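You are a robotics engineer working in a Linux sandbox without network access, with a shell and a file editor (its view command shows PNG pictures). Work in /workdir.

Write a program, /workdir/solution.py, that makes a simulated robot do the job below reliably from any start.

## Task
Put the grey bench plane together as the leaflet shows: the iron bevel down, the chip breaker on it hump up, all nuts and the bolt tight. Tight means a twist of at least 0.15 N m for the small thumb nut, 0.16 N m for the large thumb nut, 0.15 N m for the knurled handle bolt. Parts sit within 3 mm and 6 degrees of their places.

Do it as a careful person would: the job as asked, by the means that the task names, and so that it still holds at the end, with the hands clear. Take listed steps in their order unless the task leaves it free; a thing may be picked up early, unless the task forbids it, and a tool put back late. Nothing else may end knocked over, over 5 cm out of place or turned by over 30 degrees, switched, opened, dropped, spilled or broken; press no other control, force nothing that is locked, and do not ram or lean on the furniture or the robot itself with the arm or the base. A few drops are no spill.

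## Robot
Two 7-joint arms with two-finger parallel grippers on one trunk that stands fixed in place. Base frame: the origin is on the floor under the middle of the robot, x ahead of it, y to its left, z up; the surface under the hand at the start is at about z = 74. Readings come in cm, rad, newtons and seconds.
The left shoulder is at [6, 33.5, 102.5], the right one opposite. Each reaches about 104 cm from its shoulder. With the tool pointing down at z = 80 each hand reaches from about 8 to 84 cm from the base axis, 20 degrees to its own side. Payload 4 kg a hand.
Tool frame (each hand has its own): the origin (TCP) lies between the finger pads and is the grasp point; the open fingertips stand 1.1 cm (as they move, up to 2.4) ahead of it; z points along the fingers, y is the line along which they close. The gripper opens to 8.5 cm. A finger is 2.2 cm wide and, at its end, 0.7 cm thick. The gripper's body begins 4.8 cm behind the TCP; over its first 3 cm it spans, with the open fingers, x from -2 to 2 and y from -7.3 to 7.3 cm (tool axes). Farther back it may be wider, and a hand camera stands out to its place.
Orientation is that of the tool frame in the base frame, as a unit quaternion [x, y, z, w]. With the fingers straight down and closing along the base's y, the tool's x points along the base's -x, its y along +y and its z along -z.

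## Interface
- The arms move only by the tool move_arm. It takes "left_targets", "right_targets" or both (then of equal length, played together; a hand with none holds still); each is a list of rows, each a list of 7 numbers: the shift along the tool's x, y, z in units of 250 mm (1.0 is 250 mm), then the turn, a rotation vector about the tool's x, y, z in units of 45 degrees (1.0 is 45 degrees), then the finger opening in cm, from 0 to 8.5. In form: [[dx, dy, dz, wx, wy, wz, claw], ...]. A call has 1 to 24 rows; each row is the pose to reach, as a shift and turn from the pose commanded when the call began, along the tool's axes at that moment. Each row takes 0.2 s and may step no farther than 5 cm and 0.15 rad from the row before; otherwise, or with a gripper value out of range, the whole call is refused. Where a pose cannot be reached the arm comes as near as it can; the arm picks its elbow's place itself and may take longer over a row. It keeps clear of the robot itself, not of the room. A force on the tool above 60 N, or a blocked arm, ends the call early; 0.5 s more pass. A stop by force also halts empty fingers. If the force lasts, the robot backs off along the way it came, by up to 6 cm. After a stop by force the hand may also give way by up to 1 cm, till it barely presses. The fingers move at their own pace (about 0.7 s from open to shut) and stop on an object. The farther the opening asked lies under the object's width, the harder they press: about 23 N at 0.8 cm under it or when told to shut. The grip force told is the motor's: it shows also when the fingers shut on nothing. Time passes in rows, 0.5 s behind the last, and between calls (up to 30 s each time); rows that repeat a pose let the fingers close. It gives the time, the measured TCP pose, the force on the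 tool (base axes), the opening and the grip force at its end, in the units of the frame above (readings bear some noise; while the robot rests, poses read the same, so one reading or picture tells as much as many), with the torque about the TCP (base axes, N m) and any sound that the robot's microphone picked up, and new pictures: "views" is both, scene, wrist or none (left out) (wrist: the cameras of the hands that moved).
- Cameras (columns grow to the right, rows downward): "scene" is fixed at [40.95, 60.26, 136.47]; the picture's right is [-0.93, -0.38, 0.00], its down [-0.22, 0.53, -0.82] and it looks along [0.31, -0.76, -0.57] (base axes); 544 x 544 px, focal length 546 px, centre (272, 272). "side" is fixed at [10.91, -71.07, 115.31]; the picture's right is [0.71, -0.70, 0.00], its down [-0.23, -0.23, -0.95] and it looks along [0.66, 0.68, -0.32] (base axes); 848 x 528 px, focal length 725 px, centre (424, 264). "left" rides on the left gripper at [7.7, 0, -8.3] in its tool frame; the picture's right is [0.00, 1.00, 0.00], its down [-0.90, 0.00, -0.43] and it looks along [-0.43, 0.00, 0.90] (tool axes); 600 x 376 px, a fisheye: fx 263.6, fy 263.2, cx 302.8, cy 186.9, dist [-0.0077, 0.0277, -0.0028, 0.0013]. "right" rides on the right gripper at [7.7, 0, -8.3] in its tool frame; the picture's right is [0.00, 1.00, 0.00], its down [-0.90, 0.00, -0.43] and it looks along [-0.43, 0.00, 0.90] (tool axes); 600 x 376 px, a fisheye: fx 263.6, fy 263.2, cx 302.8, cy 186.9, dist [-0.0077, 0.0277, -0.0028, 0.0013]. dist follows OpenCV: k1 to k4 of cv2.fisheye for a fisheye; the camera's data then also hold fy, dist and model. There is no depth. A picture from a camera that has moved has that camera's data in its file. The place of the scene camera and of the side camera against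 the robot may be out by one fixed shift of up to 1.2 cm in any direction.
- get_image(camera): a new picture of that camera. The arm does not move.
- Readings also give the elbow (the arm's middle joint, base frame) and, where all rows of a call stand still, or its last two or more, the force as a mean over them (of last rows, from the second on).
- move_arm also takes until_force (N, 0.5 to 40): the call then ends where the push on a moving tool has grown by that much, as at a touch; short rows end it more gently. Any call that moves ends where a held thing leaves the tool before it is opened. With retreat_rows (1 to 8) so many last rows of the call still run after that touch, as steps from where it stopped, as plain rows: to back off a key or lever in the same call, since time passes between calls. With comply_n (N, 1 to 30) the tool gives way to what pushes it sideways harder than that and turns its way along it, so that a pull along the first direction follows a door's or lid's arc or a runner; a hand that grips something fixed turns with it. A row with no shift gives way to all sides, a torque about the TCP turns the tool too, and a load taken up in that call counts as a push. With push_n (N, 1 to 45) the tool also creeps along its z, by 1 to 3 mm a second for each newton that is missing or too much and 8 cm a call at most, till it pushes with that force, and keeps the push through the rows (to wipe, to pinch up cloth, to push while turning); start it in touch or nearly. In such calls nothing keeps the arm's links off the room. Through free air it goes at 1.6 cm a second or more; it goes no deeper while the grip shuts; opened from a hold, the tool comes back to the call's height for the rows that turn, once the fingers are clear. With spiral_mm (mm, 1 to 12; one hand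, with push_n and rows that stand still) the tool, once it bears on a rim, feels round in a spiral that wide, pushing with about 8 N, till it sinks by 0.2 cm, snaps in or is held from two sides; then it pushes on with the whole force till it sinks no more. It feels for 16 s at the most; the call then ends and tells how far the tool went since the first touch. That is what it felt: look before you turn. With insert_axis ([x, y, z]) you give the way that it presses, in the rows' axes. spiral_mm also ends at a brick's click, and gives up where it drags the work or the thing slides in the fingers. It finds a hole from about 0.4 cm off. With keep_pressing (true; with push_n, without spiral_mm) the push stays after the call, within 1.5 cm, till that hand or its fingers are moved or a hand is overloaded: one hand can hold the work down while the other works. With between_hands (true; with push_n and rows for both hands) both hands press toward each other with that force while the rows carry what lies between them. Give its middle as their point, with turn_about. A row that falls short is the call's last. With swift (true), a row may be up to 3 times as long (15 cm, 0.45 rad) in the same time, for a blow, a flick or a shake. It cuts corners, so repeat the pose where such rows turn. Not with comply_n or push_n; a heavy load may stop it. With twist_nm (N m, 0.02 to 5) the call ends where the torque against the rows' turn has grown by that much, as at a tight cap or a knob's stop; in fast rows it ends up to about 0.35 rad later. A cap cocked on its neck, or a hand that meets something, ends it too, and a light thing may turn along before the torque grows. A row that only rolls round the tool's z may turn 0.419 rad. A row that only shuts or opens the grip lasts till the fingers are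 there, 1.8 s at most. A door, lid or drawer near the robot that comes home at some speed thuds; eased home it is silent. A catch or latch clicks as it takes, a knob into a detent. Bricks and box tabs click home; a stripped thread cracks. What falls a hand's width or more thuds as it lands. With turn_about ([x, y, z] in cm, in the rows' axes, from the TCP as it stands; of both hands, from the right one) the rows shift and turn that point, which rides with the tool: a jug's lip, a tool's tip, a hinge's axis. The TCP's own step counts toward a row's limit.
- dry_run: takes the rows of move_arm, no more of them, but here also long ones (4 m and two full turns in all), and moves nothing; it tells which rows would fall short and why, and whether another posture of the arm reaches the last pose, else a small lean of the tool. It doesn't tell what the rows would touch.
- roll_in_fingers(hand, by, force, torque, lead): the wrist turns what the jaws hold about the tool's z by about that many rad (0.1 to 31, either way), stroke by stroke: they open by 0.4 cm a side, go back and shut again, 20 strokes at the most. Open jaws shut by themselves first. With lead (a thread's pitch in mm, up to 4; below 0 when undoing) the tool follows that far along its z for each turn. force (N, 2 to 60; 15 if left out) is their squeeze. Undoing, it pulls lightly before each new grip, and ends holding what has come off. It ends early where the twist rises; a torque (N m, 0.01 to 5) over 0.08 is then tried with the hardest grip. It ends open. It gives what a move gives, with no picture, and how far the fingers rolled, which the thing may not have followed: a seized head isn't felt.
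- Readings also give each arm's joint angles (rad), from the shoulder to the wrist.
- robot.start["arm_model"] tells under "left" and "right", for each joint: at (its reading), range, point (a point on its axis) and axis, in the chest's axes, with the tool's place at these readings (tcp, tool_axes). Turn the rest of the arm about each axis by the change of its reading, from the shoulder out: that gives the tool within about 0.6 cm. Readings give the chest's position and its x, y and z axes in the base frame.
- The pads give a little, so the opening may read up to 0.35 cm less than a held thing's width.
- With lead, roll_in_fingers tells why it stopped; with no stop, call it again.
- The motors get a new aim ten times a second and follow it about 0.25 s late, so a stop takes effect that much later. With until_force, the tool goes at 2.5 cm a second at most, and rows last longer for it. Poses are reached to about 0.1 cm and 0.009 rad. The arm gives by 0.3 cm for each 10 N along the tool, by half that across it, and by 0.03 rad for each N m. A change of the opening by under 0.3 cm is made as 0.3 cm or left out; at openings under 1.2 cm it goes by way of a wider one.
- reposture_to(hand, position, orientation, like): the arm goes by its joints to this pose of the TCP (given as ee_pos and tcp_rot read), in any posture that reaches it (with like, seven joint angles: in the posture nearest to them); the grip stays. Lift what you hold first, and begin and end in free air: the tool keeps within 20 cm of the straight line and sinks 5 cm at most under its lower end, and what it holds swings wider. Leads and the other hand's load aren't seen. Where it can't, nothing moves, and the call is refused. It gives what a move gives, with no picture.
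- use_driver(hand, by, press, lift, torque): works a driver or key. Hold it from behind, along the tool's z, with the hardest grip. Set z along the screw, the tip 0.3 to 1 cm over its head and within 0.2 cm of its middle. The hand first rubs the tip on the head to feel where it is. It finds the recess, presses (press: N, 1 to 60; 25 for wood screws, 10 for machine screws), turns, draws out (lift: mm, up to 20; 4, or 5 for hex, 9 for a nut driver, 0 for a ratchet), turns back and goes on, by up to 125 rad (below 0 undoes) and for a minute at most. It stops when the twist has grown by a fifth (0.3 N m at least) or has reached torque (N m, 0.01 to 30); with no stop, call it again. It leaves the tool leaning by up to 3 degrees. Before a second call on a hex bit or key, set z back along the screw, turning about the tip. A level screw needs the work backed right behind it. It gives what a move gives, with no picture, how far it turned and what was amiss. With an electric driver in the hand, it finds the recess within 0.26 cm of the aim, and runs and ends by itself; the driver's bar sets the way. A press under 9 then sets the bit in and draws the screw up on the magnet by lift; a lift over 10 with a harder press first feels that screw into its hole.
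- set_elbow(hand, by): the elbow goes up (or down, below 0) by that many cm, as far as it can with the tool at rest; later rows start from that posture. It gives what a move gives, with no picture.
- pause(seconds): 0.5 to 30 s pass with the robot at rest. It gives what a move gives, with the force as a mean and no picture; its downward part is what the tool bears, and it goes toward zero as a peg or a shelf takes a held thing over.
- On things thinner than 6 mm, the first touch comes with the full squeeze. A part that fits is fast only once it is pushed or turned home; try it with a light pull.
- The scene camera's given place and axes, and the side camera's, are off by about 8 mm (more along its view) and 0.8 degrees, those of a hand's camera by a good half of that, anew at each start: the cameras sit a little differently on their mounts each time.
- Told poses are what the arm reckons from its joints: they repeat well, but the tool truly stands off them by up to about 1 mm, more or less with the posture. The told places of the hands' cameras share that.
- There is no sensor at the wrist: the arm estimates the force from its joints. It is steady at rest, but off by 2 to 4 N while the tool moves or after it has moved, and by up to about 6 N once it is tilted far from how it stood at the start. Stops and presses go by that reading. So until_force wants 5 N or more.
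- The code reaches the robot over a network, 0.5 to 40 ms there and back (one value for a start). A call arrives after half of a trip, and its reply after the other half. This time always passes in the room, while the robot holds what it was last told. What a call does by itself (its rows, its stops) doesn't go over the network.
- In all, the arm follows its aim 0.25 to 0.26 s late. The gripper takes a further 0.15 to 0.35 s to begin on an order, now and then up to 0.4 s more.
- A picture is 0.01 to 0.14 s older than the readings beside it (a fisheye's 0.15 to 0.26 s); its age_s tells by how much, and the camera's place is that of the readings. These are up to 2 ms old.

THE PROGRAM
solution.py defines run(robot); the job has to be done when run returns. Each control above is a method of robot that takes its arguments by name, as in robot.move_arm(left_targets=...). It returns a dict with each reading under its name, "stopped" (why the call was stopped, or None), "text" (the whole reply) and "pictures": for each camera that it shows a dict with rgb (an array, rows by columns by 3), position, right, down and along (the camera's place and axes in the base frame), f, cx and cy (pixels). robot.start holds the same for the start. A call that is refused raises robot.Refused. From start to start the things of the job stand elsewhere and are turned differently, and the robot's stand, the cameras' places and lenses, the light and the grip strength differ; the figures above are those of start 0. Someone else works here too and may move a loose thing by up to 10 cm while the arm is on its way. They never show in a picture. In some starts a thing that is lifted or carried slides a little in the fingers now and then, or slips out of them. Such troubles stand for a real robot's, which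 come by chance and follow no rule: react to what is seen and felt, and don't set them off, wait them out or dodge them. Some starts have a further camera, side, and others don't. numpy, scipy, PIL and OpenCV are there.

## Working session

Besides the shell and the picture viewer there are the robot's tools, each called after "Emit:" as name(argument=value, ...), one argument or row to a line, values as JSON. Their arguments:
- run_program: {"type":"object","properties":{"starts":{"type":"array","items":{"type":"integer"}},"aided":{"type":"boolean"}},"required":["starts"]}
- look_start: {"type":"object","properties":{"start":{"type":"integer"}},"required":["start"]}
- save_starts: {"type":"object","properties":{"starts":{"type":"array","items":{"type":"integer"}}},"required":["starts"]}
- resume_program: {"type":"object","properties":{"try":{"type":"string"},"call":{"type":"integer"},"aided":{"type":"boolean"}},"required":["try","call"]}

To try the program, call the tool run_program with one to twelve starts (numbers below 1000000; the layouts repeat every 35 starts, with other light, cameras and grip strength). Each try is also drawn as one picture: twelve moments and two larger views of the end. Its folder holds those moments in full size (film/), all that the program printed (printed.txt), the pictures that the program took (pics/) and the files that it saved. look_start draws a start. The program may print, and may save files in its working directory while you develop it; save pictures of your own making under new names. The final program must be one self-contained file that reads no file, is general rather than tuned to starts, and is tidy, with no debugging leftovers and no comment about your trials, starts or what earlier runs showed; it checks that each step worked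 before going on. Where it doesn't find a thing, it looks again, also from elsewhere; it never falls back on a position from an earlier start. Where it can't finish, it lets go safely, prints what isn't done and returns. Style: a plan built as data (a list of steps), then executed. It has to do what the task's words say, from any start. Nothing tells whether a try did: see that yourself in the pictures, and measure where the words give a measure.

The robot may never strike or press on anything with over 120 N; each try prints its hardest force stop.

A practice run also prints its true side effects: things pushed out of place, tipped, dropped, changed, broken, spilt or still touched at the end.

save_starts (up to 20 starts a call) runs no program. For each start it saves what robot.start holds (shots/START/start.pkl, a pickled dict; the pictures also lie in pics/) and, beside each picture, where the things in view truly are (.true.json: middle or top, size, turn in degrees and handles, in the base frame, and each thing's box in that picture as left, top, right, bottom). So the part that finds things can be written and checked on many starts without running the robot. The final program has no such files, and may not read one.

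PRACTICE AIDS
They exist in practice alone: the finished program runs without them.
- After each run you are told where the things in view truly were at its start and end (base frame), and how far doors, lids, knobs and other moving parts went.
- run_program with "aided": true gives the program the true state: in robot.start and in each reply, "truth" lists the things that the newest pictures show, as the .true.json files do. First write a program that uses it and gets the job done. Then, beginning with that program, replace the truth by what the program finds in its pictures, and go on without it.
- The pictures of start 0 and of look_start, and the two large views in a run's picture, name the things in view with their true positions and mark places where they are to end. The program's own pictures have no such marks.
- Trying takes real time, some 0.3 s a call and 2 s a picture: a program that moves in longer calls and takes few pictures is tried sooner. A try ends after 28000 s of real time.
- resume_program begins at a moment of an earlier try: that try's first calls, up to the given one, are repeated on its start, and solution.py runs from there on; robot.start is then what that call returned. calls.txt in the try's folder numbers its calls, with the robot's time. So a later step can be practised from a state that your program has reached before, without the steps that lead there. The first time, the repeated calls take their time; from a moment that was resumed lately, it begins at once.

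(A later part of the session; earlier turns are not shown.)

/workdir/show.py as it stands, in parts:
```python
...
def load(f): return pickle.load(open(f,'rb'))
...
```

```bash
cd /workdir && cat src/e_motion.py; cat src/a_geometry.py
```

```text
# ------------------------------------------------------------------ motion

class Trouble(Exception):
    """A step did not go as planned."""


def between(start, goal, stride, laps=0):
    """Poses along a straight line, in steps that a row can take, with whole rolls added."""
    way, tilt = (goal - start)[:3, 3], swing(start[:3, 2], goal[:3, 2])
    twist = rotvec_of(inverse(turn(tilt) @ start) @ goal)[2] + 2 * np.pi * laps
    if not norm(way) < 200:
        raise Trouble("a goal lies outside the workspace")
    rows = int(max(norm(way) / stride, np.hypot(norm(tilt), twist) / 0.13)) + 1
    return [shift(*way * t) @ about(start[:3, 3], tilt * t) @ start @ turn(Z * twist * t)
            for t in np.arange(1, rows + 1) / rows]


def arch(path):
    """Each pose of a path with a share that is 0 at both ends and 1 in the middle."""
    return zip(path, np.sin(np.linspace(0, np.pi, len(path))))


class Arm:
    """One arm with its gripper and camera."""

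    NEAREST, FARTHEST = 27.0, 72.6  # from the shoulder to the wrist
    SHARPEST = 1.95  # the wrist's bend

    def __init__(self, robot, hand):
        self.robot, self.hand = robot, hand
        self.side = 1 if hand == "left" else -1
        model = robot.start["arm_model"][hand]
        joints = np.array([*model["point"][1::2], model["tcp"]])
        self.shoulder = joints[0] + robot.start["chest position"]
        self.upper, self.fore, self.stem = norm(np.diff(joints, axis=0), axis=1)
        self.home = pointing_down(40, 56 * self.side, 106, 35 * DEG * self.side)
        self.mount = Mount()
        self.claw, self.load, self.grasp = WIDE, None, None
        self.note(robot.start)
        self.aim = self.pose

    def note(self, reply):
        def reading(name):
            return np.array(reply[f"{self.hand}_{name}"])
        rotation = Rotation.from_quat(reading("tcp_rot")).as_rotvec()
        self.pose = shift(*reading("ee_pos")) @ turn(rotation)
        self.force, self.torque = reading("contact_force"), reading("ft_torque")
        self.gap, self.squeeze = float(reading("finger_gap")), float(reading("finger_force"))
        self.joints, self.stopped = reading("joint angles"), reply["stopped"]
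        self.reply = reply  # DEV

    def wrist(self, pose):
        """The way from the shoulder to the wrist."""
        return pose[:3, 3] - self.stem * pose[:3, 2] - self.shoulder

    def posture(self, pose):
        """The joint angles that reach a pose with the elbow up."""
        x, y, z = self.wrist(pose)
        cosine = (x * x + y * y + z * z - self.upper ** 2 - self.fore ** 2)
        elbow = np.arccos(np.clip(cosine / (2 * self.upper * self.fore), -1, 1))
        heading = np.arctan2(y, x)
        lean = np.arctan2(np.hypot(x, y), z) - np.arctan2(
            self.fore * np.sin(elbow), self.upper + self.fore * np.cos(elbow))
        hand = (turn(Z * heading) @ turn(Y * (lean + elbow))).T @ pose
        sway, roll = np.arctan2(hand[1, 2], hand[0, 2]), np.arctan2(-hand[2, 1], hand[2, 0])
        bend = np.arccos(np.clip(hand[2, 2], -1, 1))
        return np.array([-heading * self.side, lean, 0, elbow, sway * self.side, bend,
                         roll * self.side])

    def ease(self, pose):
        """How far a pose is from the arm's limits: below 0 out of reach, 1 comfortable."""
        distance, (across, *_, sway, bend, roll) = norm(self.wrist(pose)), self.posture(pose)
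        return min(1, (self.FARTHEST - distance) / 4, (distance - self.NEAREST) / 5,
                   (1.42 - across) / 0.2, (2.2 - abs(sway)) / 0.4, (bend - 0.2) / 0.2,
                   (self.SHARPEST - bend) / 0.2, (2.8 - abs(roll)) / 0.6)

    def raised(self, pose, height):
        """A pose brought up to a height, and towards the shoulder or away till it is in reach."""
        pose = shift(z=max(0, height - pose[2, 3])) @ pose
        outward = unit(self.wrist(pose) * (X + Y))
        trials = (shift(*outward * way) @ pose for way in sorted(range(-40, 15), key=abs))
        return next((trial for trial in trials if self.NEAREST < norm(self.wrist(trial)) < self.FARTHEST
                     and self.posture(trial)[5] < self.SHARPEST), pose)

    def course(self, goal):
        """Poses from here to a goal, rolled and righted in the way that the wrist takes best."""
        def strain(path):
            joints = np.unwrap([self.joints, *map(self.posture, path)], axis=0)
            return np.abs(np.diff(joints, axis=0)).sum() + 5 * (np.abs(joints) - 2.8).clip(0).sum()

        paths = [[self.aim, *between(self.aim, goal, 3.0, laps)] for laps in (0, 1, -1)]
        paths += [[about(pose[:3, 3], share * swing(pose[:3, 2], -Z)) @ pose
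                   for pose, share in arch(path)] for path in paths]
        return min(paths, key=strain)

    def follow(self, poses, claws=None, touching=False, **options):
        """Play poses as rows of move_arm; False if the robot stopped early or fell short."""
        claws, touching = claws or [self.claw] * len(poses), touching or bool(options)
        for first in range(0, len(poses), 24):
            rows, back = [], inverse(self.aim)
            for pose, claw in zip(poses[first:first + 24], claws[first:first + 24]):
                step = back @ pose
                rows.append(np.r_[step[:3, 3] / 25, rotvec_of(step) / (45 * DEG), claw].tolist())
            self.note(self.robot.move_arm(**{f"{self.hand}_targets": rows}, **options))
            self.aim, self.claw = rigid(pose), claw
            arrived = not self.stopped and self.is_at(pose, 1.0, 0.06)
            if not arrived or not (touching or self.is_at(pose, 0.2, 0.015)):
                self.aim = self.pose
            self.check_load()
            if not arrived:
                return False
        return True

    def check_load(self):
        if self.load and (self.squeeze < 4 or self.gap < 0.7 * self.grasp.width - 0.2):
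            self.load.ride_on(None)
            self.load.lost, self.load = True, None
            self.grip(self.grasp.opening)
            raise Trouble("it slipped out of the fingers")

    def is_at(self, pose, distance, angle):
        error = inverse(pose) @ self.pose
        return norm(error[:3, 3]) < distance and norm(rotvec_of(error)) < angle

    def line(self, goal, stride=4.0, **options):
        return self.follow(between(self.aim, goal, stride), **options)

    def slide(self, way, stride=4.0, **options):
        return self.line(shift(*way) @ self.aim, stride, **options)

    def settle(self, goal):
        """Go to a pose close by, and nudge the tool until its reading agrees."""
        self.line(goal, 1.0)
        for _ in range(3):
            error = inverse(self.pose) @ goal
            if norm(error[:2, 3]) < 0.05:
                break
            self.follow([self.aim @ shift(*0.55 * error[:3, 3]) @ turn(0.4 * rotvec_of(error))])

    def reposture(self, pose):
        """Go to a pose in free air by the joints, elbow up; False if the robot finds no way."""
        try:
            self.note(self.robot.reposture_to(
                hand=self.hand, position=pose[:3, 3].tolist(), like=self.posture(pose).tolist(),
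                orientation=Rotation.from_matrix(pose[:3, :3]).as_quat().tolist()))
        except self.robot.Refused:
            print("reposture refused")  # DEV
            return False
        self.aim = self.pose
        return not self.stopped

    def lift_elbow(self):
        with contextlib.suppress(self.robot.Refused):
            self.note(self.robot.set_elbow(hand=self.hand, by=30))
        self.aim = self.pose

    def grip(self, claw):
        self.follow([self.aim], [float(np.clip(claw, 0, WIDE))], touching=True)

    def let_go(self, carrier=None, back=5.0):
        """Leave the load to a carrier or to the bench, and draw the fingers off it."""
        self.load.ride_on(carrier)
        self.load = None
        self.grip(self.gap + 0.9)
        if back:
            self.line(self.aim @ shift(z=-back), 2.0)

    def look(self):
        self.note(self.robot.pause(seconds=0.5))
        self.check_load()
        picture = self.robot.get_image(camera=self.hand)["pictures"][self.hand]
        dev_save(self, picture)  # DEV
        return View(picture, self)
import contextlib
import copy
import itertools
from dataclasses import dataclass, replace

import cv2
import numpy as np
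from scipy import ndimage
from scipy.spatial import ConvexHull, cKDTree
from scipy.spatial.transform import Rotation


# ---------------------------------------------------------------- geometry

X, Y, Z = np.eye(3)
DEG = np.pi / 180
norm = np.linalg.norm


def unit(v):
    return v / (norm(v, axis=-1, keepdims=True) + 1e-20)


def ramp(value, zero, one):
    return np.clip((value - zero) / (one - zero), 0, 1)


def shift(x=0.0, y=0.0, z=0.0):
    pose = np.eye(4)
    pose[:3, 3] = x, y, z
    return pose


def turn(rotvec):
    pose = np.eye(4)
    pose[:3, :3] = cv2.Rodrigues(np.array(rotvec, float))[0]
    return pose


def rotvec_of(pose):
    return Rotation.from_matrix(pose[:3, :3]).as_rotvec()


def inverse(pose):
    result = np.eye(4)
    result[:3, :3] = pose[:3, :3].T
    result[:3, 3] = -pose[:3, 3] @ pose[:3, :3]
    return result


def rigid(pose):
    """A pose freed of the rounding errors that products of poses pile up."""
    return shift(*pose[:3, 3]) @ turn(rotvec_of(pose))


def apply(pose, points):
    return np.asarray(points) @ pose[:3, :3].T + pose[:3, 3]


def swing(a, b):
    """The shortest rotation vector that takes direction a to direction b."""
    axis = np.cross(a, b + 1e-8 * X)
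    return unit(axis) * np.arctan2(norm(axis), np.dot(a, b))


def about(point, rotvec):
    """A turn about an axis through a point."""
    return shift(*point) @ turn(rotvec) @ shift(*-np.asarray(point))


DOWN = turn(X * np.pi)


def pointing_down(x, y, z, yaw):
    """The tool pointing down, with its camera on the side that the yaw names."""
    return shift(x, y, z) @ turn(Z * yaw) @ DOWN
```

```bash
cd /workdir && cat > /tmp/e1.py <<'E'
import pickle,glob,numpy as np,cv2
T=[]
for f in sorted(glob.glob('/tmp/gm0*.pkl')):
    e,o,g,p=pickle.load(open(f,'rb'))
    a=cv2.resize(np.uint8(e*1000),None,fx=2,fy=2,interpolation=cv2.INTER_NEAREST)
    T.append(a[::-1,::-1])
cv2.imwrite('/tmp/a.png',np.vstack([np.hstack(T[i:i+2]) for i in (0,2,4)]))
E
python3 /tmp/e1.py; python3 - <<'E'
import json,glob
for s in range(35):
    seen={}
    for f in glob.glob(f'/workdir/shots/{s}/pics/*.true.json')+glob.glob(f'/workdir/shots/{s}/*.true.json'):
        d=json.load(open(f))
        d=d if isinstance(d,list) else d.get('things',d)
        for t in d: seen[t['name']]=t
    if s==0: print(list(seen))
    print(s,[(k[:12],t.get('centre'),t.get('yaw'),t.get('size')) for k,t in seen.items() if 'board' in k or 'pin' in k])
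E
```

```text
['grey plane body', 'plane frog', 'plane handle', 'new plane iron', 'blued chip breaker', 'brass lever cap', 'steel knob ring', 'plane knob', 'small thumb nut', 'knurled handle bolt', 'large thumb nut', 'wide chip breaker']
0 []
1 []
2 []
3 []
4 []
5 []
6 []
7 []
8 []
9 []
10 []
11 []
12 []
13 []
14 []
15 []
16 []
17 []
18 []
19 []
20 []
21 []
22 []
23 []
24 []
25 []
26 []
27 []
28 []
29 []
30 []
31 []
32 []
33 []
34 []
```

View /tmp/a.png

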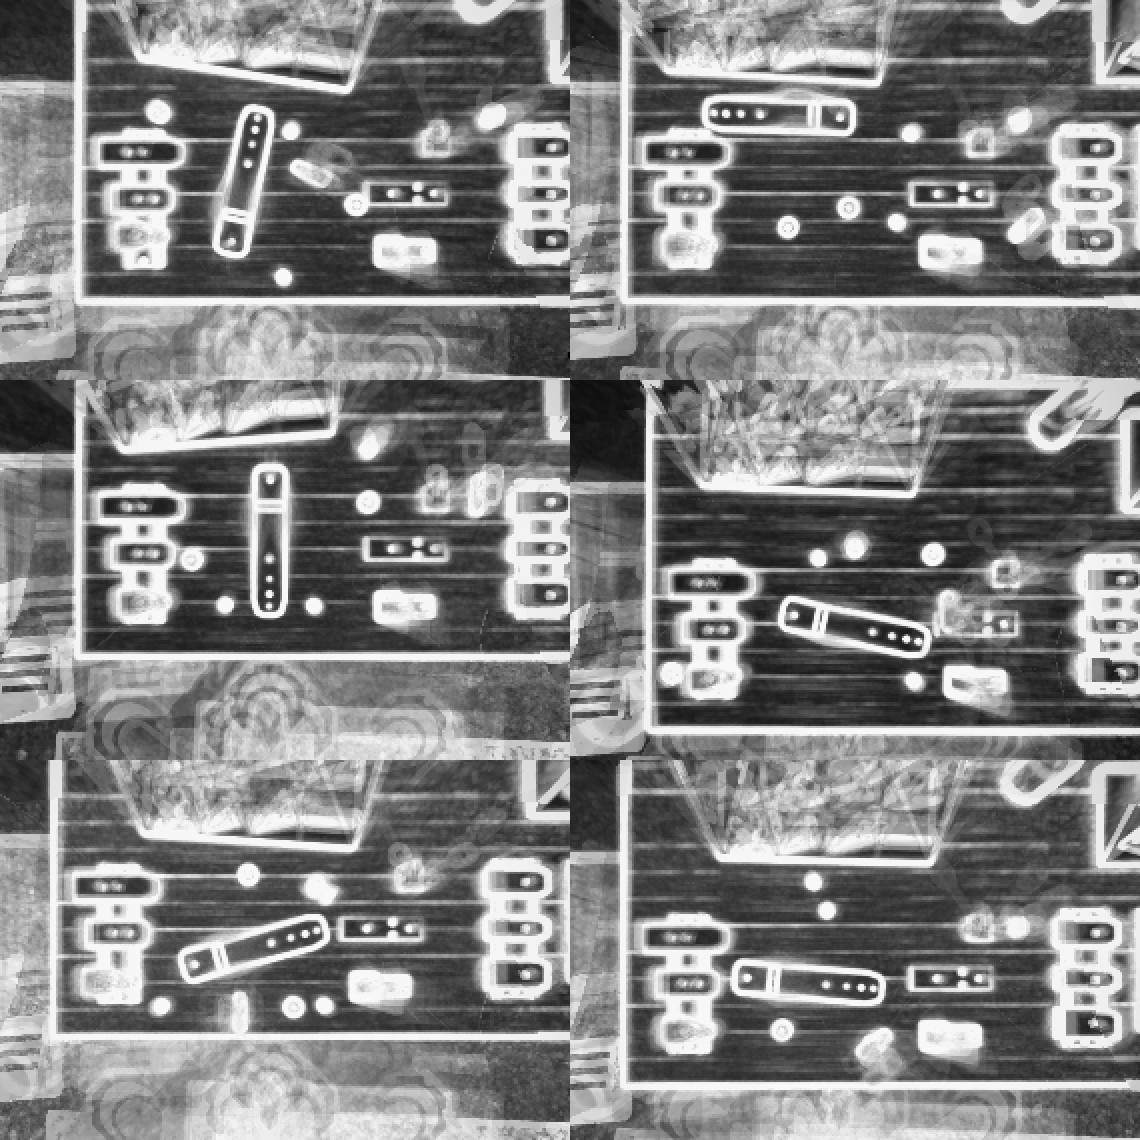

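```bash
cd /workdir && grep -n "RACK\|BLOCK" src/*.py | head -20; sed -n 1,151p src/b_shapes.py
```

```text
src/c_models.py:195:BLOCK = Shape(lathe([(0, 2.5), (4.9, 2.5)]))
src/c_models.py:196:RACK = Shape(bar([(-3, -1.6, 0, 6), (3, -1.6, 0, 6)]))
src/f_search.py:78:    return [Part(BLOCK, shift(*part.pose[:2, 3], BENCH))] if perched else []
src/f_search.py:200:                                  and other.shape is not BLOCK and other.shape.colour == kind.colour])
src/f_search.py:264:            *(self.BOARD * scan.footprint(Part(RACK, part.pose @ shift(part.shape.middle[0])))
src/g_bench.py:406:        dev_say(arm, "BLOCKED " + dev_pose(inverse(tool) @ arm.pose))  # DEV


# ------------------------------------------------------------ solid models

def oval(corners=32, power=2.0):
    angle = (np.arange(corners) + 0.5) * 2 * np.pi / corners
    points = np.stack([np.cos(angle), np.sin(angle)], 1)
    return np.sign(points) * np.abs(points) ** (2 / power)


class Loft:
    """An outline swept along z through levels (z, x offset, x scale, y scale)."""

    def __init__(self, outline, levels, pose=np.eye(4), hollow=False):
        self.outline = np.array(outline, float)
        self.levels = np.array(levels, float)
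        self.pose, self.hollow = pose, hollow
        z, offset, sx, sy = self.levels.T[:, :, None]
        ox, oy = self.outline.T
        self.rings = apply(pose, np.stack([offset + sx * ox, sy * oy, z + 0 * ox], -1))

    def edges(self):
        """Every mesh edge as its two ends and the normals of its two faces."""
        here, ahead = self.rings, np.roll(self.rings, -1, 1)
        side = unit(np.cross(ahead[1:] - here[:-1], here[1:] - ahead[:-1]))
        cap = np.broadcast_to(self.pose[:3, 2], side[:1].shape)
        faces = np.concatenate([-cap, -side if self.hollow else side, cap])
        found = [np.stack([here, ahead, faces[:-1], faces[1:]], 2)]
        if not self.hollow:
            found.append(np.stack([here[:-1], here[1:], side, np.roll(side, 1, 1)], 2))
        return np.concatenate([group.reshape(-1, 4, 3) for group in found])

    def contains(self, points):
        x, y, z = apply(inverse(self.pose), points).T
        heights = self.levels[:, 0]
        offset, sx, sy = (np.interp(z, heights, column) for column in self.levels.T[1:])
        scale = 500 / np.abs(self.outline).max()
        mask = np.zeros((1024, 1024), np.uint8)
        cv2.fillPoly(mask, [np.rint(self.outline * scale + 512).astype(np.int32)], 1)
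        col, row = (np.clip(np.rint(v * scale + 512), 0, 1023).astype(int)
                    for v in ((x - offset) / sx, y / sy))
        return (mask[row, col] > 0) & (z >= heights[0]) & (z <= heights[-1])


def lathe(profile, pose=np.eye(4), hollow=False):
    """A round solid from (z, radius) pairs."""
    return Loft(oval(), [(z, 0, r, r) for z, r in profile], pose, hollow)


def bore(x, radius, top):
    return lathe([(0, radius), (top, radius)], shift(x), hollow=True)


def bar(sections, pose=np.eye(4)):
    """A solid of rectangular sections (x, bottom, top, half width)."""
    levels = [(x, -(low + high) / 2, (high - low) / 2, half) for x, low, high, half in sections]
    return Loft([(-1, -1), (1, -1), (1, 1), (-1, 1)], levels, pose @ turn(Y * np.pi / 2))


def pin(radius, height, pose, taper=0.1):
    return lathe([(0, radius), (height - taper, radius), (height, radius - 0.11)], pose)


class Shape:
    """A union of lofts: edge samples for fitting, voxels for hiding, skin for clearance."""

    CELL = 0.1

    def __init__(self, *lofts, spacing=0.2):
        edges = np.concatenate([loft.edges() for loft in lofts])
        length = norm(edges[:, 1] - edges[:, 0], axis=1)
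        count = np.maximum(1, np.rint(length / spacing)).astype(int)
        start, end, self.face_a, self.face_b = np.repeat(edges, count, 0).transpose(1, 0, 2)
        part = np.concatenate([(np.arange(n) + 0.5) / n for n in count])
        self.points = start + (end - start) * part[:, None]
        self.tangents = unit(end - start)
        self.sharp = np.sum(self.face_a * self.face_b, 1) < 0.55
        self.corners = np.concatenate([loft.rings.reshape(-1, 3) for loft in lofts])
        self.slabs = [np.concatenate(pair) for loft in lofts if not loft.hollow
                      for pair in zip(loft.rings, loft.rings[1:])]
        self.low = self.corners.min(0) - 1.5 * self.CELL
        self.middle = (self.corners.min(0) + self.corners.max(0)) / 2
        self.radius = norm(self.corners - self.middle, axis=1).max()
        self.voxels = np.zeros(self.cells(self.corners.max(0)) + 3, bool)
        for loft in lofts:
            cells = self.cells(loft.rings.reshape(-1, 3))
            cells = np.argwhere(np.ones(np.ptp(cells, axis=0) + 1, bool)) + cells.min(0)
            inside = cells[loft.contains(cells * self.CELL + self.low)]
            self.voxels[tuple(inside.T)] = not loft.hollow
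        skin = np.argwhere(self.voxels & ~ndimage.binary_erosion(self.voxels))
        skin = np.random.default_rng(0).permutation(skin)
        self.skin = skin[np.unique(skin // 4, axis=0, return_index=True)[1]] * self.CELL + self.low

    def cells(self, points):
        return np.rint((points - self.low) / self.CELL).astype(int)

    def hides(self, points, eye):
        """Which points the shape hides from an eye, all in the shape's frame."""
        ray = eye - points + 1e-9
        bounds = np.array([self.low, self.low + (np.array(self.voxels.shape) - 1) * self.CELL])
        crossing = (bounds[:, None] - points) / ray
        enter = np.maximum(crossing.min(0).max(1), 0)
        leave = np.minimum(crossing.max(0).min(1), 1)
        hidden = leave > enter
        if hidden.any():
            steps = int(((leave - enter) * norm(ray, axis=1)).max() / (1.5 * self.CELL)) + 2
            along = np.linspace(enter[hidden], leave[hidden], steps)[..., None]
            cells = self.cells(points[hidden] + along * ray[hidden])
            hidden[hidden] = self.voxels[cells[..., 0], cells[..., 1], cells[..., 2]].any(0)
        return hidden

    def contour(self, eye):
        """The edge samples that show from an eye: points, tangents and points just outside."""
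        ray = unit(eye - self.points)
        a, b = np.sum(ray * self.face_a, 1), np.sum(ray * self.face_b, 1)
        keep = np.flatnonzero((a * b < 0) | (self.sharp & (np.minimum(a, b) > 0.1)))
        outside = self.points[keep] + 0.11 * unit(self.face_a[keep] + self.face_b[keep])
        shown = ~self.hides(outside, eye)
        return self.points[keep[shown]], self.tangents[keep[shown]], outside[shown]


class Kind(Shape):
    """The shape of a loose part, with what it takes to find and to hold it.

    perch is the height at which its stand keeps it, if it has one; twins are the turns that
    leave it looking the same."""

    def __init__(self, *lofts, colour, grasps, perch=None, slender=False):
        super().__init__(*lofts)
        self.colour, self.grasps, self.perch, self.slender = colour, grasps, perch, slender
        self.round = all(np.ptp(norm(loft.rings[..., :2], axis=2), axis=1).max() < 0.01
                         for loft in lofts)
        self.twins = [turn(Z * k * 15 * DEG) for k in range(24 if self.round else 1)]
        if self.round and np.ptp(lofts[0].levels[:, 2]) == 0:
            self.twins += [about(self.middle, X * np.pi) @ twin for twin in self.twins]
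        rests = self.resting_poses()
        self.rests = [rest for rest in rests if not slender or abs(rest[2, 2]) < 0.5]
        self.stances = self.rests + ([shift(z=perch) @ rests[0]] if perch else [])

    def resting_poses(self):
        """The ways to lie on a plane, upright first, with the centre of mass over the origin."""
        centre = np.argwhere(self.voxels).mean(0) * self.CELL + self.low
        faces = ConvexHull(self.corners - centre).equations
        found, cone = [(-Z, centre[2])], unit(np.c_[0.4 * oval(180), np.ones(180)])
        for *normal, offset in sorted(faces.tolist(), key=lambda face: -face[3]):
            tipped = apply(turn(swing(Z, normal)), cone)
            stable = ((self.corners - centre) @ tipped.T).max(0).min() > -offset - 0.01
            down = np.array([norm(normal[:2]), 0, normal[2]] if self.round else normal)
            if stable and all(down @ known < 0.9 for known, _ in found):
                found.append((down, -offset))
        return [shift(z=height) @ turn(swing(down, -Z)) @ shift(*-centre) for down, height in found]
```

```bash
cd /workdir && cat src/c_models.py; ls runs | tr '\n' ' '
```

```text
# ------------------------------------------------ the gripper, in the tool frame

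WIDE = 8.5
PAD = Shape(bar([(-1.17, -3.87, 0.03, 0.25), (1.27, -3.87, 0.03, 0.25)]))


def fingertip(gap):
    """How far the fingertips stand ahead of the TCP at an opening."""
    return np.sqrt(5.72 ** 2 - (gap / 2 - 0.48) ** 2) - 3.2


def hand_boxes(gap):
    """Boxes (low corner, high corner) round the half of the hand with positive y."""
    tip, y = fingertip(gap), gap / 2
    return np.array([
        [(-1.15, y, tip - 3.9), (1.15, y + 0.7, tip)],
        [(-0.9, y, tip - 4.2), (0.9, y + 1.35, tip - 0.6)],
        [(-1.45, y, tip - 6), (1.45, y + 3.6, tip - 3.8)],
        [(-1.45, y + 1, tip - 7.5), (1.45, max(y + 3.6, 5.6), tip - 5.4)],
        [(-2, max(0.6, y - 1.5), -5.5), (2, y + 1.3, tip - 5.4)],
        [(-2, 0, -10), (2, 7.3, -4.8)],
        [(-5.6, 0, -35), (4.5, 4.5, -8.4)],
        [(3.7, 0, -13), (10.1, 2.2, -8.1)],
        [(3.7, 0, -17.5), (8.6, 4.7, -13.3)]])


def box_corners(box):
    return np.stack(np.meshgrid(*box.T), -1).reshape(-1, 3)


def finger_hulls(gap):
    """Corners of the boxes that the hand's own camera looks at."""
    return [box_corners(box) * [1, side, 1] for box in hand_boxes(gap)[:6] for side in (-1, 1)]


def hand_points(tool, gap):
    """Points spread through the hand."""
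    half = np.concatenate([
        np.stack(np.meshgrid(*(np.linspace(a, b, int((b - a) / 1.2) + 3) for a, b in box.T)),
                 -1).reshape(-1, 3) for box in hand_boxes(gap)])
    return apply(tool, np.concatenate([half, half * [1, -1, 1]]))


def clearance(tool, gap, points):
    """How near the hand comes to any of some points, up to 4 cm."""
    x, y, z = apply(inverse(tool), points).T
    near = np.stack([x, np.abs(y), z], 1)[(np.abs(x - 2) < 12) & (np.abs(y) < 11) & (z < 6.5)]
    boxes = hand_boxes(gap)
    outside = np.maximum(boxes[:, :1] - near, near - boxes[:, 1:]).clip(0)
    return norm(outside, axis=2).min(initial=4)


def lowest(tool, gap):
    """The height of the hand's lowest corner."""
    upward = np.array([tool[2, 0], -abs(tool[2, 1]), tool[2, 2]])
    return tool[2, 3] + (hand_boxes(gap) * upward).min(1).sum(1).min()


@dataclass(eq=False)
class Grasp:
    """Where the tool stands in a part's frame to hold it across a width."""

    tool: np.ndarray
    width: float
    fitting: float  # how well it suits putting the part on, from 0 to 1
    overhang: float  # how far the fingertips reach past the part where nothing stops them
    firmness: float = 1.0  # how much of the part the pads cover, from 0 to 1
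    lean: float = 0.0  # how far the closing fingers tip the part

    def leaning(self, angle):
        tool = self.tool @ about((0, 0, fingertip(self.width) - 1.4), X * angle)
        return replace(self, tool=tool, fitting=0.0, lean=self.lean + angle)

    @property
    def opening(self):
        return min(self.width + 1.5, 7.2)


SHUT = Grasp(np.eye(4), 0, 0, 0)


def grasps(width, x, z, pitch=0, fitting=0.0, overhang=0.0, firmness=1.0, frame=np.eye(4)):
    """Fingers closing along y with their tips at x and z, the camera on either side."""
    tool = frame @ shift(x, 0, z) @ turn(Y * pitch * DEG) @ DOWN @ shift(z=-fingertip(width))
    return [Grasp(tool, width, fitting, overhang, firmness),
            Grasp(tool @ turn(Z * np.pi), width, 0.7 * fitting, overhang, firmness)]


# ------------------------------------------- the plane's parts, measured in cm
# In every part's frame x runs towards the plane's heel and z along the way it goes on.

BENCH = 74.0
SOLE = 0.5
CHEEK = [(-13.3, 0.78), (-11, 1.17), (-9, 2.15), (-7, 3.79), (-6, 4.31), (-4.7, 4.58),
         (-3.5, 4.49), (-2, 3.77), (0, 2.13), (3, 1.15), (9.7, 0.76)]
HANDLE_SECTIONS = [(0, -3.74, 3.65), (0.9, -3.77, 3.66), (1.5, -2.78, 3.65), (2.1, -1.48, 3.6),
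                   (2.7, -1.14, 3.5), (3.8, -0.82, 3.31), (5.5, -0.97, 2.65), (7.5, -1.58, 1.7),
                   (8.4, -1.9, 1.52), (9.3, -2.17, 1.42), (9.8, -2.15, 1.68),
                   (10.3, -2.08, 2.17), (10.9, -1.77, 3.21), (11.38, -1.27, 3.87)]
BED = shift(-10.01) @ turn(-Y * 45 * DEG) @ shift(5.4)
GREY, BRASS, BROWN, THIN, OTHER = range(5)

BODY = Kind(
    bar([(x, 0, SOLE, half) for x, half in
         [(-14.8, 1.4), (-14.4, 2.49), (-13.6, 3.1), (11.8, 3.1), (14.3, 2.4), (14.8, 1.15)]]),
    *(bar([(x, 0, top, 0.2) for x, top in CHEEK], shift(y=y)) for y in (-2.9, 2.9)),
    Loft([(-7.81, -2.7), (-6.26, -2.7), (-6.26, 2.7), (-7.81, 2.7)],
         [(0, 0, 1, 1), (SOLE, 0, 1, 1)], hollow=True),
    pin(0.38, 6.72, shift(-12.21, 0, SOLE)), pin(0.3, 1.6, shift(3.6, 0, SOLE)),
    pin(0.3, 0.9, shift(7.6, 0, SOLE), 0.25), pin(0.3, 0.9, shift(13, 0, SOLE), 0.25),
    bore(10.6, 0.33, SOLE),
    colour=GREY, grasps=[
        *grasps(6.2, -1.6, 0.5, fitting=1), *grasps(6.2, -1.6, 1.8, fitting=0.5),
        *grasps(6.2, -2.2, 1.4, 28, fitting=0.5), grasps(6.2, -1.1, 1.4, -28, fitting=0.5)[0]])
FROG = Kind(
    bar([(-9.75, 0, 0.26, 2.6), (-5.06, 0, 4.95, 2.6), (-5.05, 3.11, 4.96, 2.6),
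         (-3.55, 5.43, 6.46, 2.6), (-3.15, 6.05, 6.06, 2.6)]),
    bar([(-5.4, 0, 0.72, 1.8), (1.4, 0, 0.72, 1.8)]), bore(0, 0.44, 0.72),
    pin(0.39, 2.15, BED), pin(0.29, 1.28, BED @ shift(3), 0.25),
    *(bar([(-4.65, 0, 0.01, 0.49), (3.54, 0, 0.01, 0.49)], BED @ shift(y=y))
      for y in (-2.08, 2.08)),
    colour=GREY, grasps=[
        *grasps(5.2, -4.6, 3.6, fitting=1), *grasps(5.2, -5.5, 3.4, 40), *grasps(5.2, -5.4, 1.3, -40),
        *grasps(3.6, -0.4, 0.36, 90), *grasps(3.6, 0, 0.9, 180),
        *(grasp for pitch in (0, 40, 140, 180) for grasp in grasps(
            0.72, 0, 0, pitch, frame=shift(-0.1, 0, 0.36) @ turn(X * 90 * DEG)))])
HANDLE = Kind(
    Loft(oval(power=3.6), [(z, (a + b) / 2, (b - a) / 2, 1.15 + 0.004 * z)
                           for z, a, b in HANDLE_SECTIONS]),
    bore(0, 0.36, 11.38),
    colour=BROWN, grasps=[
        *grasps(2.39, -0.2, 8.5, fitting=1), *grasps(2.39, -0.2, 8, 30), *grasps(2.39, 0, 8, -30),
        *grasps(2.33, 0.8, 2.5, 180),
        *(grasp.leaning(lean * DEG) for grasp in grasps(2.39, -0.2, 8.5) for lean in (-8, 8)),
        *(grasp for pitch in (-85, -55, 55, 85) for grasp in grasps(
            3.45, -0.55 * np.sign(pitch), abs(pitch) / 50, pitch,
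            frame=shift(0.85, 0, 5.15) @ turn(-Y * 16.5 * DEG) @ turn(Z * 90 * DEG)))])
IRON = Kind(
    bar([(-6, 0.24, 0.26, 2.555), (-5.45, 0, 0.26, 2.555), (8.15, 0, 0.26, 2.555),
         (10.52, 0, 0.26, 1.57)]),
    bore(0, 0.44, 0.26), bore(3, 0.35, 0.26),
    colour=GREY, perch=1.6, grasps=[
        *grasps(5.1, 2.5, -0.5, fitting=1, overhang=0.6),
        *(grasp for x in (-3.5, -1, 6.3) for z, pitch in [(-0.5, 0), (0.76, 180)]
          for grasp in grasps(5.1, x, z, pitch, overhang=0.6))])
BREAKER = Kind(
    bar([(-5.85, 0, 0.05, 2.55), (-5.4, 0.25, 0.42, 2.55), (-4.9, 0.32, 0.5, 2.55),
         (-4, 0, 0.18, 2.55), (4.74, 0, 0.18, 2.55), (6.34, 0, 0.18, 1.65)]),
    bore(0, 0.44, 0.18), bore(3, 0.36, 0.18),
    colour=GREY, perch=1.6, grasps=[
        *grasps(5.1, 1.1, -0.5, fitting=1, overhang=0.6),
        *(grasp for x in (-2.7, 3.9) for z, pitch in [(-0.5, 0), (0.68, 180)]
          for grasp in grasps(5.1, x, z, pitch, overhang=0.6))])
CAP = Kind(
    bar([(-4.98, 0.25, 0.35, 2.41), (-4.6, 0.33, 0.67, 2.41), (-3.97, 0.3, 0.84, 2.41),
         (-3.8, 0, 0.84, 2.41), (-0.8, 0, 0.84, 2.41), (0.79, 0, 0.84, 1.86),
         (1.97, 0, 0.84, 1.27), (4.81, 0, 0.84, 1.15), (5.44, 0, 0.84, 0.55)]),
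    bore(0, 0.47, 0.84), bore(3, 0.39, 0.84),
    colour=BRASS, perch=1.6, grasps=[
        *grasps(2.5, 3.2, 0.05, fitting=1, overhang=0.1), *grasps(4.82, -2.3, 0.72, 180),
        *grasps(4.82, -2.3, 0.1, overhang=0.1)])
SMALL_NUT = Kind(
    lathe([(0, 0.76), (0.63, 0.76), (0.63, 1.04), (1.8, 1.04)]), bore(0, 0.325, 1.8),
    colour=BRASS, grasps=[
        grasps(2.08, 0, 0.3, fitting=1, overhang=0.3)[0], *grasps(2.08, -0.2, 0.65, 25),
        *grasps(2.08, -0.7, 0.95, 45), *grasps(2.08, -0.15, 0.88, 45, firmness=0.6),
        *grasps(2.08, -0.7, 1.2, 90), *grasps(2.08, -0.15, 0.95, 135, firmness=0.6),
        grasps(1.52, 0, 0.42, 180)[0]])
LARGE_NUT = Kind(
    lathe([(0, 0.82), (0.45, 0.82), (0.45, 1.59), (1.4, 1.59)]), bore(0, 0.325, 1.4),
    colour=BRASS, grasps=[
        grasps(3.15, 0, 0.25, fitting=1, overhang=0.2)[0], *grasps(3.15, -0.4, 0.6, 22),
        *grasps(3.15, -0.45, 0.95, 45), *grasps(3.15, -0.8, 0.9, 90),
        *grasps(3.15, -0.45, 0.6, 135), grasps(1.64, 0, 0.38, 180)[0]])
RING = Kind(
    lathe([(0, 1.57), (0.8, 1.57)]), bore(0, 0.43, 0.8),
    colour=GREY, grasps=[grasps(3.18, 0, 0.15, fitting=1)[0], *grasps(3.18, -0.5, 0.54, 22)])
KNOB = Kind(
    lathe([(0, 1.34), (0.3, 1.27), (0.8, 1.05), (1.4, 0.93), (2, 0.99), (2.5, 1.3), (3, 1.63),
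           (3.6, 1.78), (4.2, 1.69), (4.7, 1.42), (5.05, 1.09), (5.2, 0.78)]),
    bore(0, 0.42, 5.2),
    colour=BROWN, grasps=[
        grasps(3.5, 0, 2.3, fitting=1)[0], *grasps(3.5, -0.45, 2.6, 25),
        *grasps(3.5, -0.6, 2.9, 42), *grasps(3.5, -0.9, 3.2, 70), *grasps(3.5, -0.9, 3.9, 110),
        grasps(2.65, 0, 0.9, 180)[0]])
BOLT = Kind(
    lathe([(0, 0.28), (12.1, 0.28), (12.1, 1.09), (13.2, 1.09)]),
    colour=BRASS, perch=0.6, slender=True, grasps=[
        grasps(2.2, 0, 11.75, fitting=1, overhang=0.4)[0],
        grasps(2.2, -0.2, 11.95, 14, fitting=0.7, overhang=0.4)[1],
        *(grasp for z in (9.3, 6.5, 3.5) for grasp in grasps(0.56, -0.65, z, 90, overhang=0.3)),
        *grasps(2.2, -0.9, 12.9, 90)])
BLOCK = Shape(lathe([(0, 2.5), (4.9, 2.5)]))
RACK = Shape(bar([(-3, -1.6, 0, 6), (3, -1.6, 0, 6)]))
003_start1 004_start5 005_start18 006_start30 007_start30 008_start3 009_start11 010_start11 011_start11 012_start11 013_start11 014_start11 015_start11 016_start11 017_start37 017_start49 017_start50 017_start53 017_start54 017_start58 017_start62 017_start63 017_start68 017_start69 018_start129 018_start164 018_start59 018_start94 019_start129 020_start164 021_start164 022_start129 023_start94 024_start164 025_start11 025_start13 025_start5 025_start7 026_start11 026_start13 026_start5 026_start7 027_start50 027_start53 027_start63 027_start69 028_start40 028_start42 028_start46 028_start48 029_start40 029_start42 029_start46 029_start48 030_start104 030_start42 030_start57 030_start98 031_start52 031_start84 031_start88 031_start97 
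```

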